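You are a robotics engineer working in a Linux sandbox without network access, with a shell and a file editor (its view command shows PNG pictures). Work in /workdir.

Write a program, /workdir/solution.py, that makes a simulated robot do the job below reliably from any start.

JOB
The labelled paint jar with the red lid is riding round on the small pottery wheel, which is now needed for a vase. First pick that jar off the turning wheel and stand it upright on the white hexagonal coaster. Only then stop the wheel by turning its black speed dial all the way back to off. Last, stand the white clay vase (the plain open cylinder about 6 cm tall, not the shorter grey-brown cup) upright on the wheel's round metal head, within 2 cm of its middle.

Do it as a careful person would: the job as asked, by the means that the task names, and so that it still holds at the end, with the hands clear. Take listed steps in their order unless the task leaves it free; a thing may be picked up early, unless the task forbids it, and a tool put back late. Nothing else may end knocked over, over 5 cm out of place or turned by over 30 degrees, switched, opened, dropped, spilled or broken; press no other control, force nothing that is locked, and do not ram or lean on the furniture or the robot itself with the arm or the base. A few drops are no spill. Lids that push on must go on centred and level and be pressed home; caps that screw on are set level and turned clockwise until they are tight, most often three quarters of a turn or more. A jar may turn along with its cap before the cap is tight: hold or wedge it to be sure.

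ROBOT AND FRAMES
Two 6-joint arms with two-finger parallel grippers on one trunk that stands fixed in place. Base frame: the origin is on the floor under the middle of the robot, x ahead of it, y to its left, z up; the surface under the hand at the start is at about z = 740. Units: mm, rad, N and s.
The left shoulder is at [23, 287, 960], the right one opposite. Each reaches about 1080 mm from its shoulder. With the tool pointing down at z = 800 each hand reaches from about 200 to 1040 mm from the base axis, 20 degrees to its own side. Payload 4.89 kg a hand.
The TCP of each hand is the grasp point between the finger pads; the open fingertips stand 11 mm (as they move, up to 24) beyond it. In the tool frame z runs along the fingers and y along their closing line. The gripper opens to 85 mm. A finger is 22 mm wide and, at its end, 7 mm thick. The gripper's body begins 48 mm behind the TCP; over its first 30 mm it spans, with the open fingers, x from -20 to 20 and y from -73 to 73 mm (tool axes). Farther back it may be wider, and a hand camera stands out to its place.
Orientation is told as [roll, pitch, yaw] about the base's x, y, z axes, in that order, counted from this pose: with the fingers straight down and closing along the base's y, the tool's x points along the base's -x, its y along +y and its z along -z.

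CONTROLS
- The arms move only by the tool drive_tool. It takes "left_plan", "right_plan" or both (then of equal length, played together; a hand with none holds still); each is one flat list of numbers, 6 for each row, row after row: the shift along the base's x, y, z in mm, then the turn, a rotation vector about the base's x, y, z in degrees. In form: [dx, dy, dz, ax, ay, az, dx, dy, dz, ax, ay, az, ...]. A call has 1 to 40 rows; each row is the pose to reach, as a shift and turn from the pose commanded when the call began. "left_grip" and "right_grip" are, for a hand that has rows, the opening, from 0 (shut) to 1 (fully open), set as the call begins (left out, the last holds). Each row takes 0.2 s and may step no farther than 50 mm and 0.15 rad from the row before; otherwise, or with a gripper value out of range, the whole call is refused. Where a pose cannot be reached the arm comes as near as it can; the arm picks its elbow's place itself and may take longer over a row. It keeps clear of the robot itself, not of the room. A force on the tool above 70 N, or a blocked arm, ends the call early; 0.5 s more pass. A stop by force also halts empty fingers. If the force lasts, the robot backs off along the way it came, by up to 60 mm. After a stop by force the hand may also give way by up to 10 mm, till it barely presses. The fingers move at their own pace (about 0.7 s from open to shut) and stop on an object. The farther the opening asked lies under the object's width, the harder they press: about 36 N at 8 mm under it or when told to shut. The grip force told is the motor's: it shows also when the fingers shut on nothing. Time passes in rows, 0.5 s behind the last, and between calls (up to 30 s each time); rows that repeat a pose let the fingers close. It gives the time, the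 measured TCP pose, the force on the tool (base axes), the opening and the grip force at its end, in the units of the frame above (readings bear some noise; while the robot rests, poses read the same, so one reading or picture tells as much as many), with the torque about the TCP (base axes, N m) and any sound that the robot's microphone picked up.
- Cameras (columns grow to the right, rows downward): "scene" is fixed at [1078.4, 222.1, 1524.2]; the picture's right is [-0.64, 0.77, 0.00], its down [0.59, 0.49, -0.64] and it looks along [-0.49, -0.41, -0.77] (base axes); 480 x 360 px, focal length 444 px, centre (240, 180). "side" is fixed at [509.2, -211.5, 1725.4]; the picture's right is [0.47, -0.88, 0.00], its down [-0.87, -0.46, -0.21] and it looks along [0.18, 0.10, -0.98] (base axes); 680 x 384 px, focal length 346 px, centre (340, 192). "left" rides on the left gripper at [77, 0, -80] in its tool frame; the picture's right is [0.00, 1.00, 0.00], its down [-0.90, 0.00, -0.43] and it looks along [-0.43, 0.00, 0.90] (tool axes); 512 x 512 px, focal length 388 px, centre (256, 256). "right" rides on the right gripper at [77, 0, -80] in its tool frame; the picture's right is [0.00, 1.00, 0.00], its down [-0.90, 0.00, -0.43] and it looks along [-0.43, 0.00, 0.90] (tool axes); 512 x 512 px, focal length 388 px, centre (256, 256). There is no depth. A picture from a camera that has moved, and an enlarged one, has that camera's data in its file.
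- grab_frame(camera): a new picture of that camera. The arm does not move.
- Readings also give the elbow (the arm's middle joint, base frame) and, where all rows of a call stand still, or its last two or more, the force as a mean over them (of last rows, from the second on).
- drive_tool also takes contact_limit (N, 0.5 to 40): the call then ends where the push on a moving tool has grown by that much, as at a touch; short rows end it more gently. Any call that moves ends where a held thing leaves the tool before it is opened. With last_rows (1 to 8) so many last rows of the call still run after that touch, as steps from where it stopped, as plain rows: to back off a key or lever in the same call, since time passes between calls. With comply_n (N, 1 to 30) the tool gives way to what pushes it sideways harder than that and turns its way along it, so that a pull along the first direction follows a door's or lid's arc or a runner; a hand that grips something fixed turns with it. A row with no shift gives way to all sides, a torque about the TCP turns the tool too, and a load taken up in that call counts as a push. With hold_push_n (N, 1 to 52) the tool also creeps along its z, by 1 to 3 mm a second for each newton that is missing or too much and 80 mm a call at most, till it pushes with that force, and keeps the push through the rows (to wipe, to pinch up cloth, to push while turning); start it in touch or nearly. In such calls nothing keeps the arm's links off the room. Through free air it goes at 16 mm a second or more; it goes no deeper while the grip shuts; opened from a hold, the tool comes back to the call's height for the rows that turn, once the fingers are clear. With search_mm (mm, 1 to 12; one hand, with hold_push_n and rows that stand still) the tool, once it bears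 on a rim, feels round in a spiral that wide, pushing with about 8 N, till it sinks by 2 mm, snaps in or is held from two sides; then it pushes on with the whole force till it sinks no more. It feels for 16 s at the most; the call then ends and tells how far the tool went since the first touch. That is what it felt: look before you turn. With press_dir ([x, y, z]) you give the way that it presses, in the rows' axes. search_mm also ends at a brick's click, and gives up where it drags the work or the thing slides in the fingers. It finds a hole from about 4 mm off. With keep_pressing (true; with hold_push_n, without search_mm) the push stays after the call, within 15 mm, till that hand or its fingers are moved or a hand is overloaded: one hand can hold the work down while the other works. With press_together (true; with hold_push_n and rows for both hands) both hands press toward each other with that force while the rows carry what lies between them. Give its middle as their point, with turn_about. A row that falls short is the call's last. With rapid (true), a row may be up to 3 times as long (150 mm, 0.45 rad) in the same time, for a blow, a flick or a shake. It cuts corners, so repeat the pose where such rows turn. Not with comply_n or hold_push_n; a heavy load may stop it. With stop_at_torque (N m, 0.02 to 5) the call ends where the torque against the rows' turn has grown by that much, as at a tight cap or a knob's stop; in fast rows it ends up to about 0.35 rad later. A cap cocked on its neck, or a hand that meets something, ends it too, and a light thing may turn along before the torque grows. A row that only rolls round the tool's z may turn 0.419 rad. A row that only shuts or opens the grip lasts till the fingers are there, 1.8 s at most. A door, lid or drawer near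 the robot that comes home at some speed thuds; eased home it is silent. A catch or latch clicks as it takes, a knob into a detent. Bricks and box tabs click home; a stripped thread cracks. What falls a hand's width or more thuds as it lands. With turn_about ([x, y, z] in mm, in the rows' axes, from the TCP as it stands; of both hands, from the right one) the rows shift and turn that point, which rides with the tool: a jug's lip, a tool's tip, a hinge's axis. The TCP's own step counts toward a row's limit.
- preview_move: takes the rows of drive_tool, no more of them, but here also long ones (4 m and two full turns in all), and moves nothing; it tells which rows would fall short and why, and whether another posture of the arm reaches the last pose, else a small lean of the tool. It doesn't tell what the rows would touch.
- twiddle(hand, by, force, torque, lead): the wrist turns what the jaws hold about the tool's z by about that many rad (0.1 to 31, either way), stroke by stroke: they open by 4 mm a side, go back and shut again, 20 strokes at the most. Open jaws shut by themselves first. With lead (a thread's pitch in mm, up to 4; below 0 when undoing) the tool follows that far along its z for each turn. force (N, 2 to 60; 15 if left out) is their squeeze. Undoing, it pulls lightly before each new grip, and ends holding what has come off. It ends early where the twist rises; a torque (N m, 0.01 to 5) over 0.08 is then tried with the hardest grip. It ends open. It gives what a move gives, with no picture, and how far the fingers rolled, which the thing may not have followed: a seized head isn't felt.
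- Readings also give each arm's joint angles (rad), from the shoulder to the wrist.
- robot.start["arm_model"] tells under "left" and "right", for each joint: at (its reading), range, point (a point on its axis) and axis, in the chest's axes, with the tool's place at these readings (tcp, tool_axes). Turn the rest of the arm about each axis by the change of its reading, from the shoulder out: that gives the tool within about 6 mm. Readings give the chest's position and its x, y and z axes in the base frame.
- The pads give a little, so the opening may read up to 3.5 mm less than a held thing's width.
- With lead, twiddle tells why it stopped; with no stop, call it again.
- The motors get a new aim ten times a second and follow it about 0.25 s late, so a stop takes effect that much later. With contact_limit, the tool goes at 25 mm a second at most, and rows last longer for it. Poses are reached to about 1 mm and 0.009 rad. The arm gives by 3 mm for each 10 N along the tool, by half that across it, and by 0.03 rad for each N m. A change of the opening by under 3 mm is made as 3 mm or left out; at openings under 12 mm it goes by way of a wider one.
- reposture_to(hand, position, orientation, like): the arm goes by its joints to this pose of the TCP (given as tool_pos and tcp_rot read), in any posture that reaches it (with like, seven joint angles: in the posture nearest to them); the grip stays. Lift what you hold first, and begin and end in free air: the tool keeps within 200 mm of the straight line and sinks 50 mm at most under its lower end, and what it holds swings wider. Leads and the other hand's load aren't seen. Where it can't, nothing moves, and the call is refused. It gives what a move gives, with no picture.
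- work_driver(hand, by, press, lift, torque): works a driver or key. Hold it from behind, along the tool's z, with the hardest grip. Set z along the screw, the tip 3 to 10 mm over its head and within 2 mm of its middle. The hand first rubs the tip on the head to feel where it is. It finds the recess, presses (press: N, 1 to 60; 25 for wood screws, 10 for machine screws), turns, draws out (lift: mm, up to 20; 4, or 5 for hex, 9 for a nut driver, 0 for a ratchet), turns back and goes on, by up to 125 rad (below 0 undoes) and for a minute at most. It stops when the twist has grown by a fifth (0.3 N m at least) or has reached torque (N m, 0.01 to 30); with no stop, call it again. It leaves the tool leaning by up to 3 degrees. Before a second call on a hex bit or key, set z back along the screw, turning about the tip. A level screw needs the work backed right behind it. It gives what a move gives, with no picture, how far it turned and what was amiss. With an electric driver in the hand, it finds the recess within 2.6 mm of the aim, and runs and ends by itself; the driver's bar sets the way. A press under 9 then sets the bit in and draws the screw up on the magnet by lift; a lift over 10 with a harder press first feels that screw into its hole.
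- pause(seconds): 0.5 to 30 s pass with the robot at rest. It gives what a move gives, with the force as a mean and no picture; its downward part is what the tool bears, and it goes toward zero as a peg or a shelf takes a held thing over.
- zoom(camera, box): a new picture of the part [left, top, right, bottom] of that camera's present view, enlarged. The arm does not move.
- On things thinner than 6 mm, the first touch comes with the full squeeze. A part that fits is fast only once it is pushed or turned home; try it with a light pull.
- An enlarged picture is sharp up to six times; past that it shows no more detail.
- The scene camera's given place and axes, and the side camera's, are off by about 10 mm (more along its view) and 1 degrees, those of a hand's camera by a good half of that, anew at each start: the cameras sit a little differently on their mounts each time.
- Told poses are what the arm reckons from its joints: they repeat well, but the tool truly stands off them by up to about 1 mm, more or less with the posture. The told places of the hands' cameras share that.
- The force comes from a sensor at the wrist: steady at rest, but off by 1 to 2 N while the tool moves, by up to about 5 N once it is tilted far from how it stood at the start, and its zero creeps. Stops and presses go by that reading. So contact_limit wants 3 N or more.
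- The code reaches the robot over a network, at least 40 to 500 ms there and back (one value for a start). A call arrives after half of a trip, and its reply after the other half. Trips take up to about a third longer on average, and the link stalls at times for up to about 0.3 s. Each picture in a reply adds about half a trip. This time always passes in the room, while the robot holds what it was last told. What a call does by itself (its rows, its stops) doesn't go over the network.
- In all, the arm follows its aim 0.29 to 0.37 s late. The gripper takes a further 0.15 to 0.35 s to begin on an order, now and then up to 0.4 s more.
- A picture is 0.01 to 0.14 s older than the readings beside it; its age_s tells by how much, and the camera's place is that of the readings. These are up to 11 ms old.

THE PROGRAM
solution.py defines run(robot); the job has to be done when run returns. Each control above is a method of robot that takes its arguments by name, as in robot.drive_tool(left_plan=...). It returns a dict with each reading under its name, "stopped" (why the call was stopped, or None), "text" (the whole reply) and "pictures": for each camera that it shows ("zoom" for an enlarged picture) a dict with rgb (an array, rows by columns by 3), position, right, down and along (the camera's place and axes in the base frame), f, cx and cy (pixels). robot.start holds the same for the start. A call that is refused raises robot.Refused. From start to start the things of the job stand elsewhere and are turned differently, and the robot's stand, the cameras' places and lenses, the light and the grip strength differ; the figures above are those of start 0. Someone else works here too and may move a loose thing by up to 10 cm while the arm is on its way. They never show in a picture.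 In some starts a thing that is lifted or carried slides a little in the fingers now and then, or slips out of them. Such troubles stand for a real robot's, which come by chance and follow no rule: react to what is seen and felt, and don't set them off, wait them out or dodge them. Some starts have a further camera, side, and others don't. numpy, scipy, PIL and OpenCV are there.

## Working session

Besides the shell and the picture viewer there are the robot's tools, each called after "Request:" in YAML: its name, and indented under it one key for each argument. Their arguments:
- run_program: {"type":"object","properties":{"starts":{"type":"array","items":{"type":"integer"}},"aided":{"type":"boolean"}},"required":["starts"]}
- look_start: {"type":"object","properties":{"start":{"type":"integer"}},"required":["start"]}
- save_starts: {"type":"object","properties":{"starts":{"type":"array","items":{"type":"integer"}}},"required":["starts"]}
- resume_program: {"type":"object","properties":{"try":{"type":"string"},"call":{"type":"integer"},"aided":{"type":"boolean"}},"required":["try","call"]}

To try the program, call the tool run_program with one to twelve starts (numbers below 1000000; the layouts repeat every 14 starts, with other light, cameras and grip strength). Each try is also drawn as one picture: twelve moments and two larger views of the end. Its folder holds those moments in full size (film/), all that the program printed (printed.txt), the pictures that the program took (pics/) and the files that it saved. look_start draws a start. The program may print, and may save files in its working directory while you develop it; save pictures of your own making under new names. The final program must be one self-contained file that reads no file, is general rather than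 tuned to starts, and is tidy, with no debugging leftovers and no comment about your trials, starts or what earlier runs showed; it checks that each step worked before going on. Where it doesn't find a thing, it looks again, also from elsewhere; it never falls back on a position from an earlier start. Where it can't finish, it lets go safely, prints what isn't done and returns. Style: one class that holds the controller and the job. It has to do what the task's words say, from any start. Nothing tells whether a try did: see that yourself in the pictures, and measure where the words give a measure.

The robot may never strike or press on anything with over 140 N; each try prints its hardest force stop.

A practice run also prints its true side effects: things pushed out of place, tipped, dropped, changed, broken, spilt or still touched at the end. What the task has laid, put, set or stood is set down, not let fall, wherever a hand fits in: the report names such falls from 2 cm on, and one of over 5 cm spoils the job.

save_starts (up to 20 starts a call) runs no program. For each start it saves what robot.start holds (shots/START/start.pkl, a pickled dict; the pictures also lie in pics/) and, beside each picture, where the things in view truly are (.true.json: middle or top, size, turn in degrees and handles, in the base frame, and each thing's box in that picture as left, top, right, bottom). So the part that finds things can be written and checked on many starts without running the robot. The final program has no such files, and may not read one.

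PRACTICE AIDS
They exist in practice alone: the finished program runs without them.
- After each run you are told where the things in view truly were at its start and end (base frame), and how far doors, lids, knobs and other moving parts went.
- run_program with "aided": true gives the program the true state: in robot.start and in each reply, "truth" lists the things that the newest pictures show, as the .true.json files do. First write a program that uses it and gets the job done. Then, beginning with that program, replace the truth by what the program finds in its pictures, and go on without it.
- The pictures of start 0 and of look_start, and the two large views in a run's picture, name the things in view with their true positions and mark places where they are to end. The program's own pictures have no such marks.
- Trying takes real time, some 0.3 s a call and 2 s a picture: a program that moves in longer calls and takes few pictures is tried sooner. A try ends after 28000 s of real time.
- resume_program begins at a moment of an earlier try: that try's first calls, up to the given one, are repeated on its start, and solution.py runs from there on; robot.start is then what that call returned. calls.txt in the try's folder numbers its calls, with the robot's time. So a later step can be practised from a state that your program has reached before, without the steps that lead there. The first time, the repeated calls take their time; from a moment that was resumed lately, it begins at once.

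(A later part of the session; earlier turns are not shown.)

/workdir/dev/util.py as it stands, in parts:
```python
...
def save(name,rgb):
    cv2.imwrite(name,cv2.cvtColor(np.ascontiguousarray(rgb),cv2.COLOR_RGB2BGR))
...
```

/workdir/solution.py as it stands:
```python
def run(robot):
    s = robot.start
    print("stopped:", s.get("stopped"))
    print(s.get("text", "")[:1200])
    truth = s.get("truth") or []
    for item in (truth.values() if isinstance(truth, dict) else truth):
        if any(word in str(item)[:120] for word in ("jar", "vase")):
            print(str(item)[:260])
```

Request:
resume_program:
  try: "055_start99"
  call: 45
  aided: true

```text
start 99: the program ran to its end; ended at 131 s after 0 calls; force stops 0; side effects: red paint was dropped, not set down; picture: runs/056_start99/film.png
truly, at the start (base frame, mm): red paint jar middle [1024.0, -41.0, 872.0], turned 35.0 degrees; hexagonal clay coaster middle [503.0, -34.0, 743.0], turned 120.0 degrees; wheel speed dial middle [937.0, 25.0, 794.0], turned to 60.0 degrees (shut 0.0, open 120.0); dry clay vase middle [970.0, 308.0, 771.0], turned 97.0 degrees; top of the wheel head top [1011.0, -49.0, 842.0], turned 45.0 degrees; lump of soft clay middle [533.0, -343.0, 766.0]; clay roller middle [591.0, -406.0, 765.0], turned -135.0 degrees; round clay coaster middle [619.0, -230.0, 743.0], turned -135.0 degrees; canvas board middle [548.0, -364.0, 746.0], turned -135.0 degrees; unpainted clay star middle [758.0, -229.0, 752.0], turned -135.0 degrees; water bowl middle [750.0, -417.0, 768.0], turned -135.0 degrees; damp clay bowl middle [808.0, -171.0, 762.0], turned -135.0 degrees; wooden modelling spatula middle [670.0, -482.0, 742.0], turned -45.0 degrees; water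 jug middle [891.0, -332.0, 812.0], turned 115.0 degrees; ware board middle [778.0, -134.0, 744.0], turned -135.0 degrees; water sprayer trigger middle [979.0, -250.0, 920.0], turned to -0.0 degrees (shut 0.0, open 20.0)
truly, at the end (base frame, mm): red paint jar middle [875.0, -57.0, 779.0], turned -107.0 degrees; hexagonal clay coaster middle [503.0, -34.0, 743.0], turned 120.0 degrees; wheel speed dial middle [937.0, 25.0, 794.0], turned to 60.0 degrees (shut 0.0, open 120.0); dry clay vase middle [970.0, 308.0, 771.0], turned 97.0 degrees; top of the wheel head top [1011.0, -49.0, 842.0], turned 95.0 degrees; red paint jar lid middle [876.0, -57.0, 806.0], turned -107.0 degrees; damp clay tile middle [798.0, -55.0, 752.0], turned -135.0 degrees; damp clay cup middle [868.0, -127.0, 774.0], turned -159.0 degrees; ware board middle [778.0, -134.0, 744.0], turned -135.0 degrees; damp clay bowl middle [808.0, -171.0, 762.0], turned -135.0 degrees; wheel head middle [1011.0, -49.0, 838.0], turned to 49910.3 degrees (shut 0.0, open 180.0); mini pottery wheel middle [990.0, -28.0, 787.0], turned -135.0 degrees; unpainted clay star middle [758.0, -229.0, 752.0], turned -135.0 degrees; water sprayer trigger middle [979.0, -250.0, 920.0], turned to -0.0 degrees (shut 0.0, open 20.0); round clay coaster middle [619.0, -230.0, 743.0], turned -135.0 degrees; water sprayer middle [1001.0, -272.0, 852.0], turned -45.0 degrees
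truly, parts that move: wheel speed dial turns from 0 (shut) to 120 (open) degrees: 60 at the start, 60 to 60 on the way, 60 at the end; water sprayer trigger turns from 0 (shut) to 20 (open) degrees: -0 at the start, -0 to -0 on the way, -0 at the end; kitchen scale tare button slides from 0 (shut) to 2 (open) mm: -0 at the start, -0 to -0 on the way, -0 at the end; wheel head turns from 0 (shut) to 180 (open) degrees: 13039.1 at the start, 13039.1 to 49910.3 on the way, 49910.3 at the end
stopped: stopped in row 9 (right hand): the held thing left the tool; the commanded pose is now the measured one
time_s: 131.1
left_tool_pos: [419.7, 480.4, 1089.7]
left_tcp_rot: [0.002, -0.003, -0.007]
left_ft_force: [0.0, -1.1, -0.1]
left_torque: [0.14, 0.01, 0.01]
left_opening: 85.2
left_grip_force: 0.1
left_joint angles: [-0.543, -0.368, 0.0, 2.002, 1.639, 1.571, -0.55]
left_elbow: [-67.0, 335.0, 1356.9]
right_tool_pos: [794.3, -41.9, 924.9]
right_tcp_rot: [0.007, -0.702, 0.344]
right_ft_force: [-0.4, 0.6, -0.3]
right_torque: [-0.05, -0.07, -0.08]
right_opening: 0.0
right_grip_force: 27.2
right_joint angles: [0.302, 0.695, 0.0, 1.538, 2.934, 1.538, -0.031]
right_elbow: [317.9, -332.1, 1286.1]
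right joints allow a turn about the tool's z of: [2.967, -2.967]
chest position: [-0.1, -0.0, 960.0]
chest axes: [[1.0, 0.0, 0.0], [0.0, 1.0, 0.0], [0.0, 0.0, 1.0]]
stopped in row 9 (right hand): the held thing left the tool; the commanded pose is now the measured one
{'name': 'red paint jar', 'centre': [875.0, -57.0, 779.0], 'size': [54.0, 54.0, 60.0], 'yaw': -107.0, 'tilt': 2, 'foot_top_z': [748.0, 810.0]}
{'name': 'dry clay vase', 'centre': [970.0, 308.0, 771.0], 'size': [48.0, 47.0, 63.0], 'yaw': 97.0, 'tilt': 0, 'foot_top_z': [740.0, 803.0]}
{'name': 'red paint jar lid', 'centre': [876.0, -57.0, 806.0], 'size': [51.0, 51.0, 13.0], 'yaw': -107.0, 'tilt': 2, 'foot_top_z': [798.0, 814.0]}
```

Request:
resume_program:
  try: "054_start90"
  call: 86
  aided: true

```text
start 90: the program ran to its end; ended at 223 s after 0 calls; force stops 0; side effects: dry vase is still touched; picture: runs/057_start90/film.png
truly, at the start (base frame, mm): red paint jar middle [686.0, 637.0, 872.0], turned 156.0 degrees; hexagonal clay coaster middle [377.0, 395.0, 743.0], turned -98.0 degrees; wheel speed dial middle [595.0, 630.0, 794.0], turned to 60.0 degrees (shut 0.0, open 120.0); dry clay vase middle [499.0, 606.0, 771.0], turned -168.0 degrees; top of the wheel head top [700.0, 630.0, 842.0], turned 166.0 degrees; lump of soft clay middle [570.0, 84.0, 766.0]; clay roller middle [655.0, 80.0, 765.0], turned -90.0 degrees; canvas board middle [595.0, 80.0, 746.0], turned -90.0 degrees; round clay coaster middle [550.0, 225.0, 743.0], turned -90.0 degrees; wooden modelling spatula middle [765.0, 83.0, 742.0], turned 0.0 degrees; water bowl middle [775.0, 185.0, 768.0], turned -90.0 degrees; care card middle [765.0, -10.0, 740.0], its own corners [[699.0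, -44.0, 740.0], [826.0, -53.0, 740.0], [831.0, 23.0, 740.0], [704.0, 32.0, 740.0]], 100% lying open; red paint jar lid middle [686.0, 637.0, 899.0], turned 156.0 degrees; damp clay tile middle [553.0, 475.0, 752.0], turned -90.0 degrees; unpainted clay star middle [648.0, 324.0, 752.0], turned -90.0 degrees; pink sponge middle [750.0, -115.0, 756.0]
truly, at the end (base frame, mm): red paint jar middle [376.0, 393.0, 777.0], turned -47.0 degrees; hexagonal clay coaster middle [377.0, 395.0, 743.0], turned -98.0 degrees; wheel speed dial middle [595.0, 630.0, 794.0], turned to 0.0 degrees (shut 0.0, open 120.0); dry clay vase middle [703.0, 631.0, 875.0], turned -169.0 degrees; top of the wheel head top [700.0, 630.0, 842.0], turned 101.0 degrees; wheel head middle [700.0, 630.0, 838.0], turned to 64630.8 degrees (shut 0.0, open 180.0); mini pottery wheel middle [671.0, 630.0, 787.0], turned -90.0 degrees; water sprayer trigger middle [819.0, 465.0, 920.0], turned to -0.0 degrees (shut 0.0, open 20.0); damp clay cup middle [640.0, 485.0, 774.0], turned -90.0 degrees; mini pottery wheel cord middle [874.0, 613.0, 757.0]; water sprayer middle [850.0, 465.0, 852.0], turned 0.0 degrees; grinding disc middle [812.0, 803.0, 746.0], turned -90.0 degrees; damp clay tile middle [553.0, 475.0, 752.0], turned -90.0 degrees; kitchen scale tare button middle [534.0, 785.0, 759.0], slid to -0.0 (shut 0.0, open 2.0); kitchen scale middle [620.0, 840.0, 749.0], turned -90.0 degrees; damp clay bowl middle [642.0, 400.0, 762.0], turned -90.0 degrees
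truly, parts that move: wheel speed dial turns from 0 (shut) to 120 (open) degrees: 60 at the start, -0 to 60 on the way, 0 at the end; wheel head turns from 0 (shut) to 180 (open) degrees: 5684.3 at the start, 5684.3 to 64630.8 on the way, 64630.8 at the end; kitchen scale tare button slides from 0 (shut) to 2 (open) mm: -0 at the start, -0 to -0 on the way, -0 at the end; water sprayer trigger turns from 0 (shut) to 20 (open) degrees: -0 at the start, -0 to -0 on the way, -0 at the end; heat dial turns from 0 (shut) to 120 (open) degrees: 0 at the start, 0 to 0 on the way, 0 at the end
stopped: stopped in row 10 (left hand): the force on the tool changed by as much as was asked; the commanded pose now lies on the row's line, as far along as the tool got
time_s: 223.1
left_tool_pos: [700.8, 630.8, 902.1]
left_tcp_rot: [-0.003, 0.005, 0.515]
left_ft_force: [-0.1, 0.0, 0.9]
left_torque: [-0.04, 0.03, 0.01]
left_opening: 44.8
left_grip_force: 23.7
left_joint angles: [-0.518, 0.531, 0.0, 1.522, 2.047, 1.567, -0.003]
left_elbow: [249.8, 521.0, 1326.9]
right_tool_pos: [419.5, -479.7, 1089.6]
right_tcp_rot: [0.0, -0.002, -0.002]
right_ft_force: [0.0, -0.4, -0.5]
right_torque: [0.08, 0.02, -0.02]
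right_opening: 85.2
right_grip_force: 0.1
right_joint angles: [-0.543, -0.367, 0.0, 2.002, 1.635, 1.569, -0.539]
right_elbow: [-66.9, -335.0, 1357.1]
left joints allow a turn about the tool's z of: [2.967, -2.967]
chest position: [-0.1, 0.0, 960.0]
chest axes: [[1.0, 0.0, 0.0], [0.0, 1.0, 0.0], [0.0, 0.0, 1.0]]
stopped in row 10 (left hand): the force on the tool changed by as much as was asked; the commanded pose now lies on the row's line, as far along as the tool got
{'name': 'red paint jar', 'centre': [376.0, 393.0, 777.0], 'size': [54.0, 54.0, 60.0], 'yaw': -47.0, 'tilt': 1, 'foot_top_z': [746.0, 807.0]}
{'name': 'dry clay vase', 'centre': [703.0, 631.0, 875.0], 'size': [48.0, 47.0, 63.0], 'yaw': -169.0, 'tilt': 4, 'foot_top_z': [842.0, 908.0]}
```

Request:
resume_program:
  try: "054_start95"
  call: 92
  aided: true

```text
start 95: the program ran to its end; ended at 277 s after 0 calls; force stops 0; side effects: dry vase is still touched; picture: runs/058_start95/film.png
truly, at the start (base frame, mm): red paint jar middle [989.0, -77.0, 872.0], turned 31.0 degrees; hexagonal clay coaster middle [508.0, -68.0, 743.0], turned -90.0 degrees; wheel speed dial middle [902.0, -11.0, 794.0], turned to 60.0 degrees (shut 0.0, open 120.0); dry clay vase middle [617.0, 164.0, 771.0], turned 90.0 degrees; top of the wheel head top [976.0, -85.0, 842.0], turned 41.0 degrees; water jug middle [856.0, -368.0, 812.0], turned 115.0 degrees; water sprayer trigger middle [944.0, -286.0, 920.0], turned to -0.0 degrees (shut 0.0, open 20.0); water bowl middle [714.0, -453.0, 768.0], turned -135.0 degrees; unpainted clay star middle [723.0, -264.0, 752.0], turned -135.0 degrees; clay roller middle [555.0, -442.0, 765.0], turned -135.0 degrees; art brush middle [805.0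, -606.0, 864.0], turned -40.0 degrees; art brush middle [775.0, -624.0, 866.0], turned -117.0 degrees; art brush middle [802.0, -619.0, 866.0], turned -37.0 degrees; art brush middle [787.0, -627.0, 866.0], turned -85.0 degrees; round clay coaster middle [583.0, -266.0, 743.0], turned -135.0 degrees; lump of soft clay middle [498.0, -379.0, 766.0]
truly, at the end (base frame, mm): red paint jar middle [505.0, -69.0, 777.0], turned -36.0 degrees; hexagonal clay coaster middle [508.0, -68.0, 743.0], turned -90.0 degrees; wheel speed dial middle [902.0, -11.0, 794.0], turned to 0.0 degrees (shut 0.0, open 120.0); dry clay vase middle [975.0, -84.0, 874.0], turned 68.0 degrees; top of the wheel head top [976.0, -85.0, 842.0], turned -110.0 degrees; wheel head middle [976.0, -85.0, 838.0], turned to 78865.1 degrees (shut 0.0, open 180.0); mini pottery wheel middle [955.0, -64.0, 787.0], turned -135.0 degrees; damp clay cup middle [831.0, -145.0, 774.0], turned -135.0 degrees; water sprayer trigger middle [944.0, -286.0, 920.0], turned to -0.0 degrees (shut 0.0, open 20.0); mini pottery wheel cord middle [1087.0, -220.0, 757.0]; water sprayer middle [965.0, -308.0, 852.0], turned -45.0 degrees; mini pottery wheel plug middle [1119.0, -285.0, 852.0], turned -135.0 degrees; grinding disc middle [1177.0, -42.0, 746.0], turned -135.0 degrees; damp clay tile middle [762.0, -90.0, 752.0], turned -135.0 degrees; kitchen scale tare button middle [968.0, 142.0, 759.0], slid to -0.0 (shut 0.0, open 2.0); kitchen scale middle [1068.0, 120.0, 749.0], turned -135.0 degrees
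truly, parts that move: wheel speed dial turns from 0 (shut) to 120 (open) degrees: 60 at the start, -0 to 60.2 on the way, 0 at the end; water sprayer trigger turns from 0 (shut) to 20 (open) degrees: -0 at the start, -0 to -0 on the way, -0 at the end; wheel head turns from 0 (shut) to 180 (open) degrees: 13597.1 at the start, 13597.1 to 78865.1 on the way, 78865.1 at the end; kitchen scale tare button slides from 0 (shut) to 2 (open) mm: -0 at the start, -0 to -0 on the way, -0 at the end; top drawer slides from 0 (shut) to 304 (open) mm: 0 at the start, 0 to 0 on the way, 0 at the end
stopped: stopped in row 11 (right hand): the force on the tool changed by as much as was asked; the commanded pose now lies on the row's line, as far along as the tool got
time_s: 276.6
left_tool_pos: [419.8, 479.0, 1089.9]
left_tcp_rot: [-0.002, 0.0, -0.002]
left_ft_force: [0.5, -0.2, 0.7]
left_torque: [0.03, 0.05, 0.0]
left_opening: 85.1
left_grip_force: 0.0
left_joint angles: [-0.541, -0.367, 0.0, 2.0, 1.634, 1.569, -0.543]
left_elbow: [-67.0, 336.0, 1357.1]
right_tool_pos: [975.9, -83.8, 900.9]
right_tcp_rot: [0.0, -0.44, 0.215]
right_ft_force: [1.3, -0.4, 2.6]
right_torque: [0.07, 0.22, 0.08]
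right_opening: 45.5
right_grip_force: 21.7
right_joint angles: [0.215, 1.138, 0.0, 0.59, 2.168, 1.569, -0.002]
right_elbow: [435.1, -331.1, 1138.8]
right joints allow a turn about the tool's z of: [2.967, -2.967]
chest position: [-0.0, -0.0, 960.0]
chest axes: [[1.0, 0.0, 0.0], [0.0, 1.0, 0.0], [0.0, 0.0, 1.0]]
stopped in row 11 (right hand): the force on the tool changed by as much as was asked; the commanded pose now lies on the row's line, as far along as the tool got
{'name': 'red paint jar', 'centre': [505.0, -69.0, 777.0], 'size': [54.0, 54.0, 60.0], 'yaw': -36.0, 'tilt': 1, 'foot_top_z': [746.0, 807.0]}
{'name': 'dry clay vase', 'centre': [975.0, -84.0, 874.0], 'size': [48.0, 47.0, 63.0], 'yaw': 68.0, 'tilt': 1, 'foot_top_z': [842.0, 906.0]}
```

Request:
resume_program:
  try: "055_start100"
  call: 86
  aided: true

```text
start 100: the program ran to its end; ended at 221 s after 0 calls; force stops 0; side effects: dry vase is still touched; picture: runs/059_start100/film.png
truly, at the start (base frame, mm): red paint jar middle [688.0, 590.0, 872.0], turned 141.0 degrees; hexagonal clay coaster middle [324.0, 312.0, 743.0], turned -161.0 degrees; wheel speed dial middle [595.0, 580.0, 794.0], turned to 60.0 degrees (shut 0.0, open 120.0); dry clay vase middle [489.0, 608.0, 771.0], turned -36.0 degrees; top of the wheel head top [700.0, 580.0, 842.0], turned 151.0 degrees; lump of soft clay middle [570.0, 34.0, 766.0]; canvas board middle [595.0, 30.0, 746.0], turned -90.0 degrees; round clay coaster middle [550.0, 175.0, 743.0], turned -90.0 degrees; clay roller middle [655.0, 30.0, 765.0], turned -90.0 degrees; red paint jar lid middle [688.0, 590.0, 899.0], turned 141.0 degrees; damp clay tile middle [553.0, 425.0, 752.0], turned -90.0 degrees; wheel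 head middle [700.0, 580.0, 838.0], turned to 2761.1 degrees (shut 0.0, open 180.0); unpainted clay star middle [648.0, 274.0, 752.0], turned -90.0 degrees; damp clay cup middle [640.0, 435.0, 774.0], turned -90.0 degrees; kitchen scale tare button middle [534.0, 735.0, 759.0], slid to -0.0 (shut 0.0, open 2.0); water bowl middle [775.0, 135.0, 768.0], turned -90.0 degrees
truly, at the end (base frame, mm): red paint jar middle [324.0, 311.0, 777.0], turned -86.0 degrees; hexagonal clay coaster middle [324.0, 312.0, 743.0], turned -161.0 degrees; wheel speed dial middle [595.0, 580.0, 794.0], turned to 0.0 degrees (shut 0.0, open 120.0); dry clay vase middle [698.0, 578.0, 874.0], turned -30.0 degrees; top of the wheel head top [700.0, 580.0, 842.0], turned 94.0 degrees; wheel head middle [700.0, 580.0, 838.0], turned to 64264.4 degrees (shut 0.0, open 180.0); mini pottery wheel middle [671.0, 580.0, 787.0], turned -90.0 degrees; water sprayer trigger middle [819.0, 415.0, 920.0], turned to -0.0 degrees (shut 0.0, open 20.0); damp clay cup middle [640.0, 435.0, 774.0], turned -90.0 degrees; mini pottery wheel cord middle [874.0, 563.0, 757.0]; water sprayer middle [850.0, 415.0, 852.0], turned 0.0 degrees; mini pottery wheel plug middle [943.0, 540.0, 852.0], turned -90.0 degrees; grinding disc middle [812.0, 753.0, 746.0], turned -90.0 degrees; damp clay tile middle [553.0, 425.0, 752.0], turned -90.0 degrees; kitchen scale tare button middle [534.0, 735.0, 759.0], slid to -0.0 (shut 0.0, open 2.0); kitchen scale middle [620.0, 790.0, 749.0], turned -90.0 degrees
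truly, parts that move: wheel speed dial turns from 0 (shut) to 120 (open) degrees: 60 at the start, -0 to 60 on the way, 0 at the end; wheel head turns from 0 (shut) to 180 (open) degrees: 2761.1 at the start, 2761.1 to 64264.4 on the way, 64264.4 at the end; kitchen scale tare button slides from 0 (shut) to 2 (open) mm: -0 at the start, -0 to -0 on the way, -0 at the end; water sprayer trigger turns from 0 (shut) to 20 (open) degrees: -0 at the start, -0 to -0 on the way, -0 at the end; heat dial turns from 0 (shut) to 120 (open) degrees: 0 at the start, 0 to 0 on the way, 0 at the end
stopped: stopped in row 8 (left hand): the force on the tool changed by as much as was asked; the commanded pose now lies on the row's line, as far along as the tool got
time_s: 221.4
left_tool_pos: [701.3, 580.6, 911.9]
left_tcp_rot: [0.002, 0.002, 0.451]
left_ft_force: [-0.3, -1.1, 1.1]
left_torque: [0.18, -0.05, 0.02]
left_opening: 45.6
left_grip_force: 21.6
left_joint angles: [-0.449, 0.49, 0.0, 1.56, 2.047, 1.573, 0.002]
left_elbow: [242.8, 501.2, 1335.1]
right_tool_pos: [419.6, -479.8, 1090.2]
right_tcp_rot: [0.0, 0.0, -0.002]
right_ft_force: [-0.1, 0.1, -0.1]
right_torque: [-0.02, 0.0, -0.01]
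right_opening: 85.3
right_grip_force: 0.0
right_joint angles: [-0.541, -0.367, 0.0, 2.0, 1.634, 1.571, -0.541]
right_elbow: [-67.1, -335.1, 1356.8]
left joints allow a turn about the tool's z of: [2.967, -2.967]
chest position: [0.2, 0.1, 960.0]
chest axes: [[1.0, 0.0, 0.0], [0.0, 1.0, 0.0], [0.0, 0.0, 1.0]]
stopped in row 8 (left hand): the force on the tool changed by as much as was asked; the commanded pose now lies on the row's line, as far along as the tool got
{'name': 'red paint jar', 'centre': [324.0, 311.0, 777.0], 'size': [54.0, 54.0, 60.0], 'yaw': -86.0, 'tilt': 0, 'foot_top_z': [747.0, 807.0]}
{'name': 'dry clay vase', 'centre': [698.0, 578.0, 874.0], 'size': [48.0, 47.0, 63.0], 'yaw': -30.0, 'tilt': 0, 'foot_top_z': [842.0, 905.0]}
```

Request:
resume_program:
  try: "055_start99"
  call: 114
  aided: true

```text
start 99: the program ran to its end; ended at 308 s after 0 calls; force stops 0; side effects: none; picture: runs/060_start99/film.png
truly, at the start (base frame, mm): red paint jar middle [1024.0, -41.0, 872.0], turned 35.0 degrees; hexagonal clay coaster middle [503.0, -34.0, 743.0], turned 120.0 degrees; wheel speed dial middle [937.0, 25.0, 794.0], turned to 60.0 degrees (shut 0.0, open 120.0); dry clay vase middle [970.0, 308.0, 771.0], turned 97.0 degrees; top of the wheel head top [1011.0, -49.0, 842.0], turned 45.0 degrees; lump of soft clay middle [533.0, -343.0, 766.0]; clay roller middle [591.0, -406.0, 765.0], turned -135.0 degrees; round clay coaster middle [619.0, -230.0, 743.0], turned -135.0 degrees; canvas board middle [548.0, -364.0, 746.0], turned -135.0 degrees; unpainted clay star middle [758.0, -229.0, 752.0], turned -135.0 degrees; water bowl middle [750.0, -417.0, 768.0], turned -135.0 degrees; damp clay bowl middle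 [808.0, -171.0, 762.0], turned -135.0 degrees; wooden modelling spatula middle [670.0, -482.0, 742.0], turned -45.0 degrees; water jug middle [891.0, -332.0, 812.0], turned 115.0 degrees; ware board middle [778.0, -134.0, 744.0], turned -135.0 degrees; water sprayer trigger middle [979.0, -250.0, 920.0], turned to -0.0 degrees (shut 0.0, open 20.0)
truly, at the end (base frame, mm): red paint jar middle [501.0, -35.0, 777.0], turned -132.0 degrees; hexagonal clay coaster middle [503.0, -34.0, 743.0], turned 120.0 degrees; wheel speed dial middle [937.0, 25.0, 794.0], turned to 0.0 degrees (shut 0.0, open 120.0); dry clay vase middle [1011.0, -49.0, 873.0], turned 70.0 degrees; top of the wheel head top [1011.0, -49.0, 842.0], turned 77.0 degrees; lump of soft clay middle [533.0, -343.0, 766.0]; pink sponge middle [520.0, -612.0, 756.0]; clay roller middle [591.0, -406.0, 765.0], turned -135.0 degrees; emery cloth middle [418.0, -630.0, 743.0], its own corners [[402.0, -576.0, 755.0], [319.0, -596.0, 744.0], [492.0, -722.0, 745.0], [501.0, -665.0, 740.0]], 100% lying open; canvas board middle [548.0, -364.0, 746.0], turned -135.0 degrees; sanding sponge middle [294.0, -615.0, 753.0]; care card middle [605.0, -548.0, 740.0], its own corners [[534.0, -525.0, 740.0], [618.0, -621.0, 740.0], [675.0, -571.0, 740.0], [592.0, -475.0, 740.0]], 100% lying open; rubber stamp middle [601.0, -679.0, 777.0], turned -125.0 degrees; clay chiminea middle [283.0, -728.0, 792.0], turned -151.0 degrees; wooden modelling spatula middle [670.0, -482.0, 742.0], turned -45.0 degrees
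truly, parts that move: wheel speed dial turns from 0 (shut) to 120 (open) degrees: 60 at the start, -0 to 60 on the way, 0 at the end; water sprayer trigger turns from 0 (shut) to 20 (open) degrees: -0 at the start, -0 to -0 on the way, -0 at the end; wheel head turns from 0 (shut) to 180 (open) degrees: 49895.9 at the start, 49895.9 to 84812.4 on the way, 84812.4 at the end; kitchen scale tare button slides from 0 (shut) to 2 (open) mm: -0 at the start, -0 to -0 on the way, -0 at the end; heat dial turns from 0 (shut) to 120 (open) degrees: 0 at the start, 0 to 0 on the way, 0 at the end; top drawer slides from 0 (shut) to 304 (open) mm: 0 at the start, 0 to 0 on the way, 0 at the end; power knob turns from 0 (shut) to 70 (open) degrees: 0 at the start, 0 to 0 on the way, 0 at the end
stopped: None
time_s: 307.5
left_tool_pos: [419.9, 480.0, 1084.3]
left_tcp_rot: [-0.002, 0.0, -0.006]
left_ft_force: [0.0, -0.9, 1.1]
left_torque: [0.13, -0.01, 0.01]
left_opening: 85.2
left_grip_force: 0.1
left_joint angles: [-0.543, -0.365, 0.0, 2.012, 1.648, 1.569, -0.546]
left_elbow: [-66.0, 336.0, 1356.9]
right_tool_pos: [419.4, -479.3, 1090.5]
right_tcp_rot: [0.0, 0.0, 0.0]
right_ft_force: [0.2, 0.2, 0.5]
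right_torque: [-0.04, 0.05, -0.03]
right_opening: 85.2
right_grip_force: 0.1
right_joint angles: [-0.541, -0.367, 0.0, 2.0, 1.632, 1.571, -0.541]
right_elbow: [-67.0, -335.1, 1357.0]
left joints allow a turn about the tool's z of: [2.443, -3.491]
chest position: [-0.0, -0.0, 960.0]
chest axes: [[1.0, 0.0, 0.0], [0.0, 1.0, 0.0], [0.0, 0.0, 1.0]]
{'name': 'red paint jar', 'centre': [501.0, -35.0, 777.0], 'size': [54.0, 54.0, 60.0], 'yaw': -132.0, 'tilt': 0, 'foot_top_z': [747.0, 807.0]}
{'name': 'dry clay vase', 'centre': [1011.0, -49.0, 873.0], 'size': [48.0, 47.0, 63.0], 'yaw': 70.0, 'tilt': 0, 'foot_top_z': [842.0, 905.0]}
```

Request:
resume_program:
  try: "055_start99"
  call: 44
  aided: true

```text
start 99: the program ran to its end; ended at 129 s after 0 calls; force stops 0; side effects: red paint is still touched; picture: runs/061_start99/film.png
truly, at the start (base frame, mm): red paint jar middle [1024.0, -41.0, 872.0], turned 35.0 degrees; hexagonal clay coaster middle [503.0, -34.0, 743.0], turned 120.0 degrees; wheel speed dial middle [937.0, 25.0, 794.0], turned to 60.0 degrees (shut 0.0, open 120.0); dry clay vase middle [970.0, 308.0, 771.0], turned 97.0 degrees; top of the wheel head top [1011.0, -49.0, 842.0], turned 45.0 degrees; lump of soft clay middle [533.0, -343.0, 766.0]; clay roller middle [591.0, -406.0, 765.0], turned -135.0 degrees; round clay coaster middle [619.0, -230.0, 743.0], turned -135.0 degrees; canvas board middle [548.0, -364.0, 746.0], turned -135.0 degrees; unpainted clay star middle [758.0, -229.0, 752.0], turned -135.0 degrees; water bowl middle [750.0, -417.0, 768.0], turned -135.0 degrees; damp clay bowl middle [808.0, -171.0, 762.0], turned -135.0 degrees; wooden modelling spatula middle [670.0, -482.0, 742.0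], turned -45.0 degrees; water jug middle [891.0, -332.0, 812.0], turned 115.0 degrees; ware board middle [778.0, -134.0, 744.0], turned -135.0 degrees; water sprayer trigger middle [979.0, -250.0, 920.0], turned to -0.0 degrees (shut 0.0, open 20.0)
truly, at the end (base frame, mm): red paint jar middle [1010.0, -48.0, 902.0], turned -111.0 degrees; hexagonal clay coaster middle [503.0, -34.0, 743.0], turned 120.0 degrees; wheel speed dial middle [937.0, 25.0, 794.0], turned to 60.0 degrees (shut 0.0, open 120.0); dry clay vase middle [970.0, 308.0, 771.0], turned 97.0 degrees; top of the wheel head top [1011.0, -49.0, 842.0], turned -110.0 degrees; red paint jar lid middle [1010.0, -48.0, 929.0], turned -111.0 degrees; wheel head middle [1011.0, -49.0, 838.0], turned to 48984.7 degrees (shut 0.0, open 180.0); mini pottery wheel middle [990.0, -28.0, 787.0], turned -135.0 degrees; water sprayer trigger middle [979.0, -250.0, 920.0], turned to -0.0 degrees (shut 0.0, open 20.0); damp clay cup middle [866.0, -109.0, 774.0], turned -135.0 degrees; mini pottery wheel cord middle [1123.0, -184.0, 757.0]; water sprayer middle [1001.0, -272.0, 852.0], turned -45.0 degrees; mini pottery wheel plug middle [1155.0, -249.0, 852.0], turned -135.0 degrees; grinding disc middle [1213.0, -6.0, 746.0], turned -135.0 degrees; damp clay tile middle [798.0, -55.0, 752.0], turned -135.0 degrees; kitchen scale tare button middle [1003.0, 178.0, 759.0], slid to -0.0 (shut 0.0, open 2.0)
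truly, parts that move: wheel speed dial turns from 0 (shut) to 120 (open) degrees: 60 at the start, 60 to 60 on the way, 60 at the end; water sprayer trigger turns from 0 (shut) to 20 (open) degrees: -0 at the start, -0 to -0 on the way, -0 at the end; kitchen scale tare button slides from 0 (shut) to 2 (open) mm: -0 at the start, -0 to -0 on the way, -0 at the end; wheel head turns from 0 (shut) to 180 (open) degrees: 13039.1 at the start, 13039.1 to 48984.7 on the way, 48984.7 at the end
stopped: None
time_s: 128.5
left_tool_pos: [419.8, 480.5, 1089.7]
left_tcp_rot: [0.002, -0.003, -0.007]
left_ft_force: [0.3, -0.7, 0.0]
left_torque: [0.09, 0.05, 0.0]
left_opening: 85.2
left_grip_force: 0.1
left_joint angles: [-0.543, -0.368, 0.0, 2.002, 1.639, 1.571, -0.55]
left_elbow: [-67.0, 335.0, 1356.9]
right_tool_pos: [1011.8, -47.6, 906.2]
right_tcp_rot: [-0.002, -0.698, 0.244]
right_ft_force: [-0.4, 0.5, -1.4]
right_torque: [-0.03, -0.1, -0.08]
right_opening: 53.3
right_grip_force: 35.3
right_joint angles: [0.241, 1.211, 0.0, 0.571, 2.48, 1.569, -0.003]
right_elbow: [444.9, -318.1, 1110.1]
right joints allow a turn about the tool's z of: [2.967, -2.967]
chest position: [-0.0, -0.0, 960.0]
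chest axes: [[1.0, 0.0, 0.0], [0.0, 1.0, 0.0], [0.0, 0.0, 1.0]]
{'name': 'red paint jar', 'centre': [1010.0, -48.0, 902.0], 'size': [54.0, 54.0, 60.0], 'yaw': -111.0, 'tilt': 0, 'foot_top_z': [872.0, 932.0]}
{'name': 'dry clay vase', 'centre': [970.0, 308.0, 771.0], 'size': [48.0, 47.0, 63.0], 'yaw': 97.0, 'tilt': 0, 'foot_top_z': [740.0, 803.0]}
{'name': 'red paint jar lid', 'centre': [1010.0, -48.0, 929.0], 'size': [51.0, 51.0, 13.0], 'yaw': -111.0, 'tilt': 0, 'foot_top_z': [923.0, 936.0]}
```

```bash
cd /workdir && cp dev/final.py solution.py && sha256sum solution.py && cmp solution.py runs/055_start99/solution.py && echo restored && python3 - <<'E'
from PIL import Image, ImageDraw
import os
files=['runs/054_start92/pics/%s.png'%n for n in ('096_left','102_left','106_left','111_left')]+['runs/055_start102/pics/%s.png'%n for n in ('103_left','109_right','114_right','119_right')]
w=400
S=Image.new('RGB',(4*w,2*w))
for i,f in enumerate(files):
    im=Image.open(f).convert('RGB'); im.thumbnail((w,w))
    ImageDraw.Draw(im).text((4,4),f.split('/')[1][4:]+' '+os.path.basename(f),fill=(255,255,0))
    S.paste(im,((i%4)*w,(i//4)*w))
S.save('dev/check92_102.png')
E
```

```text
7a8d5e19aca664ec2e23e504130fbe349952a1b228b59329e54abd67323fa40f  solution.py
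restored
```

View /workdir/dev/check92_102.png

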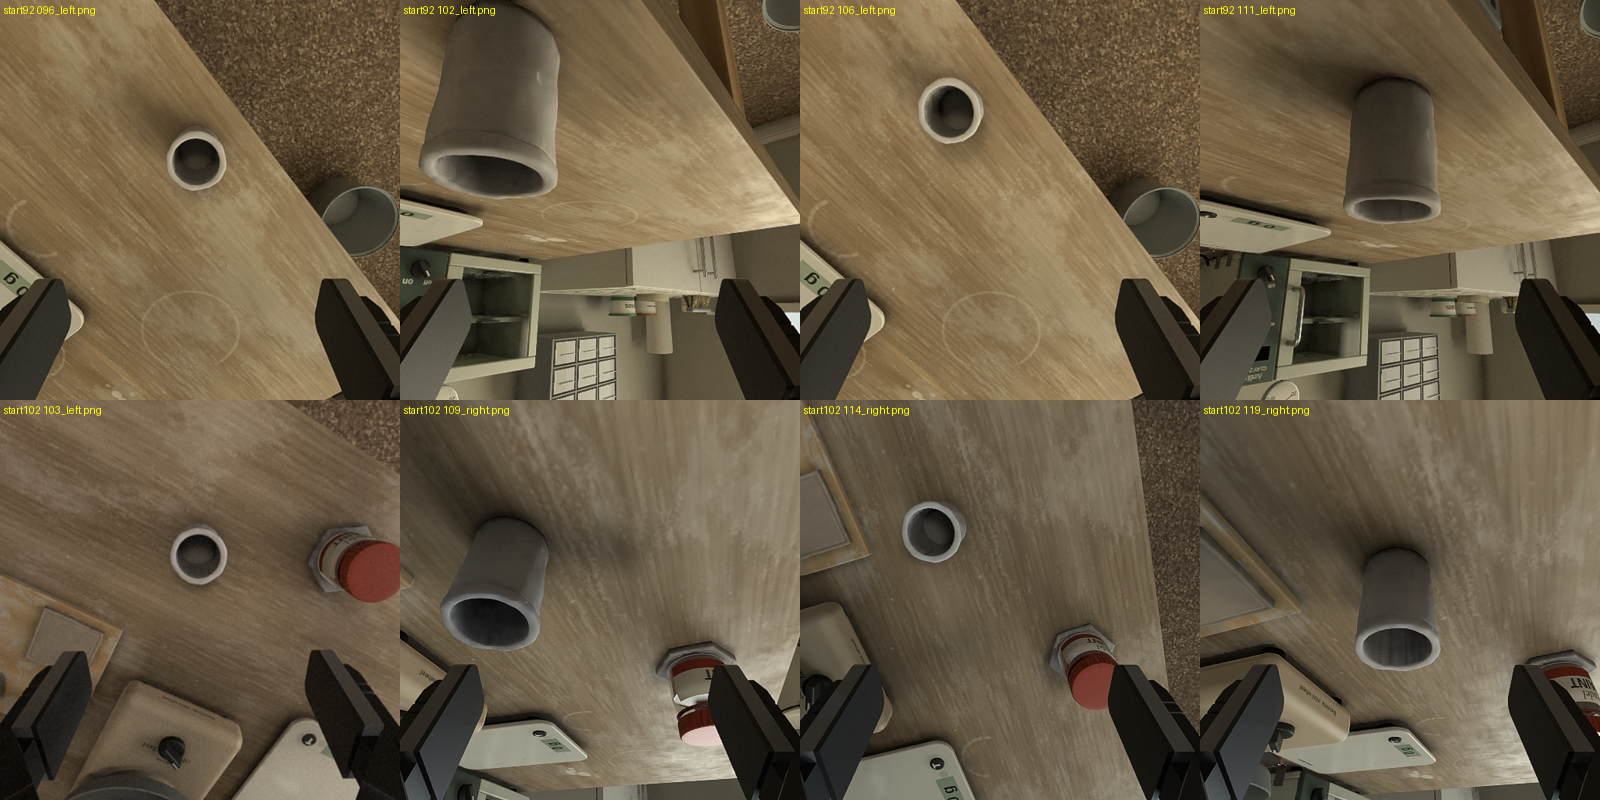

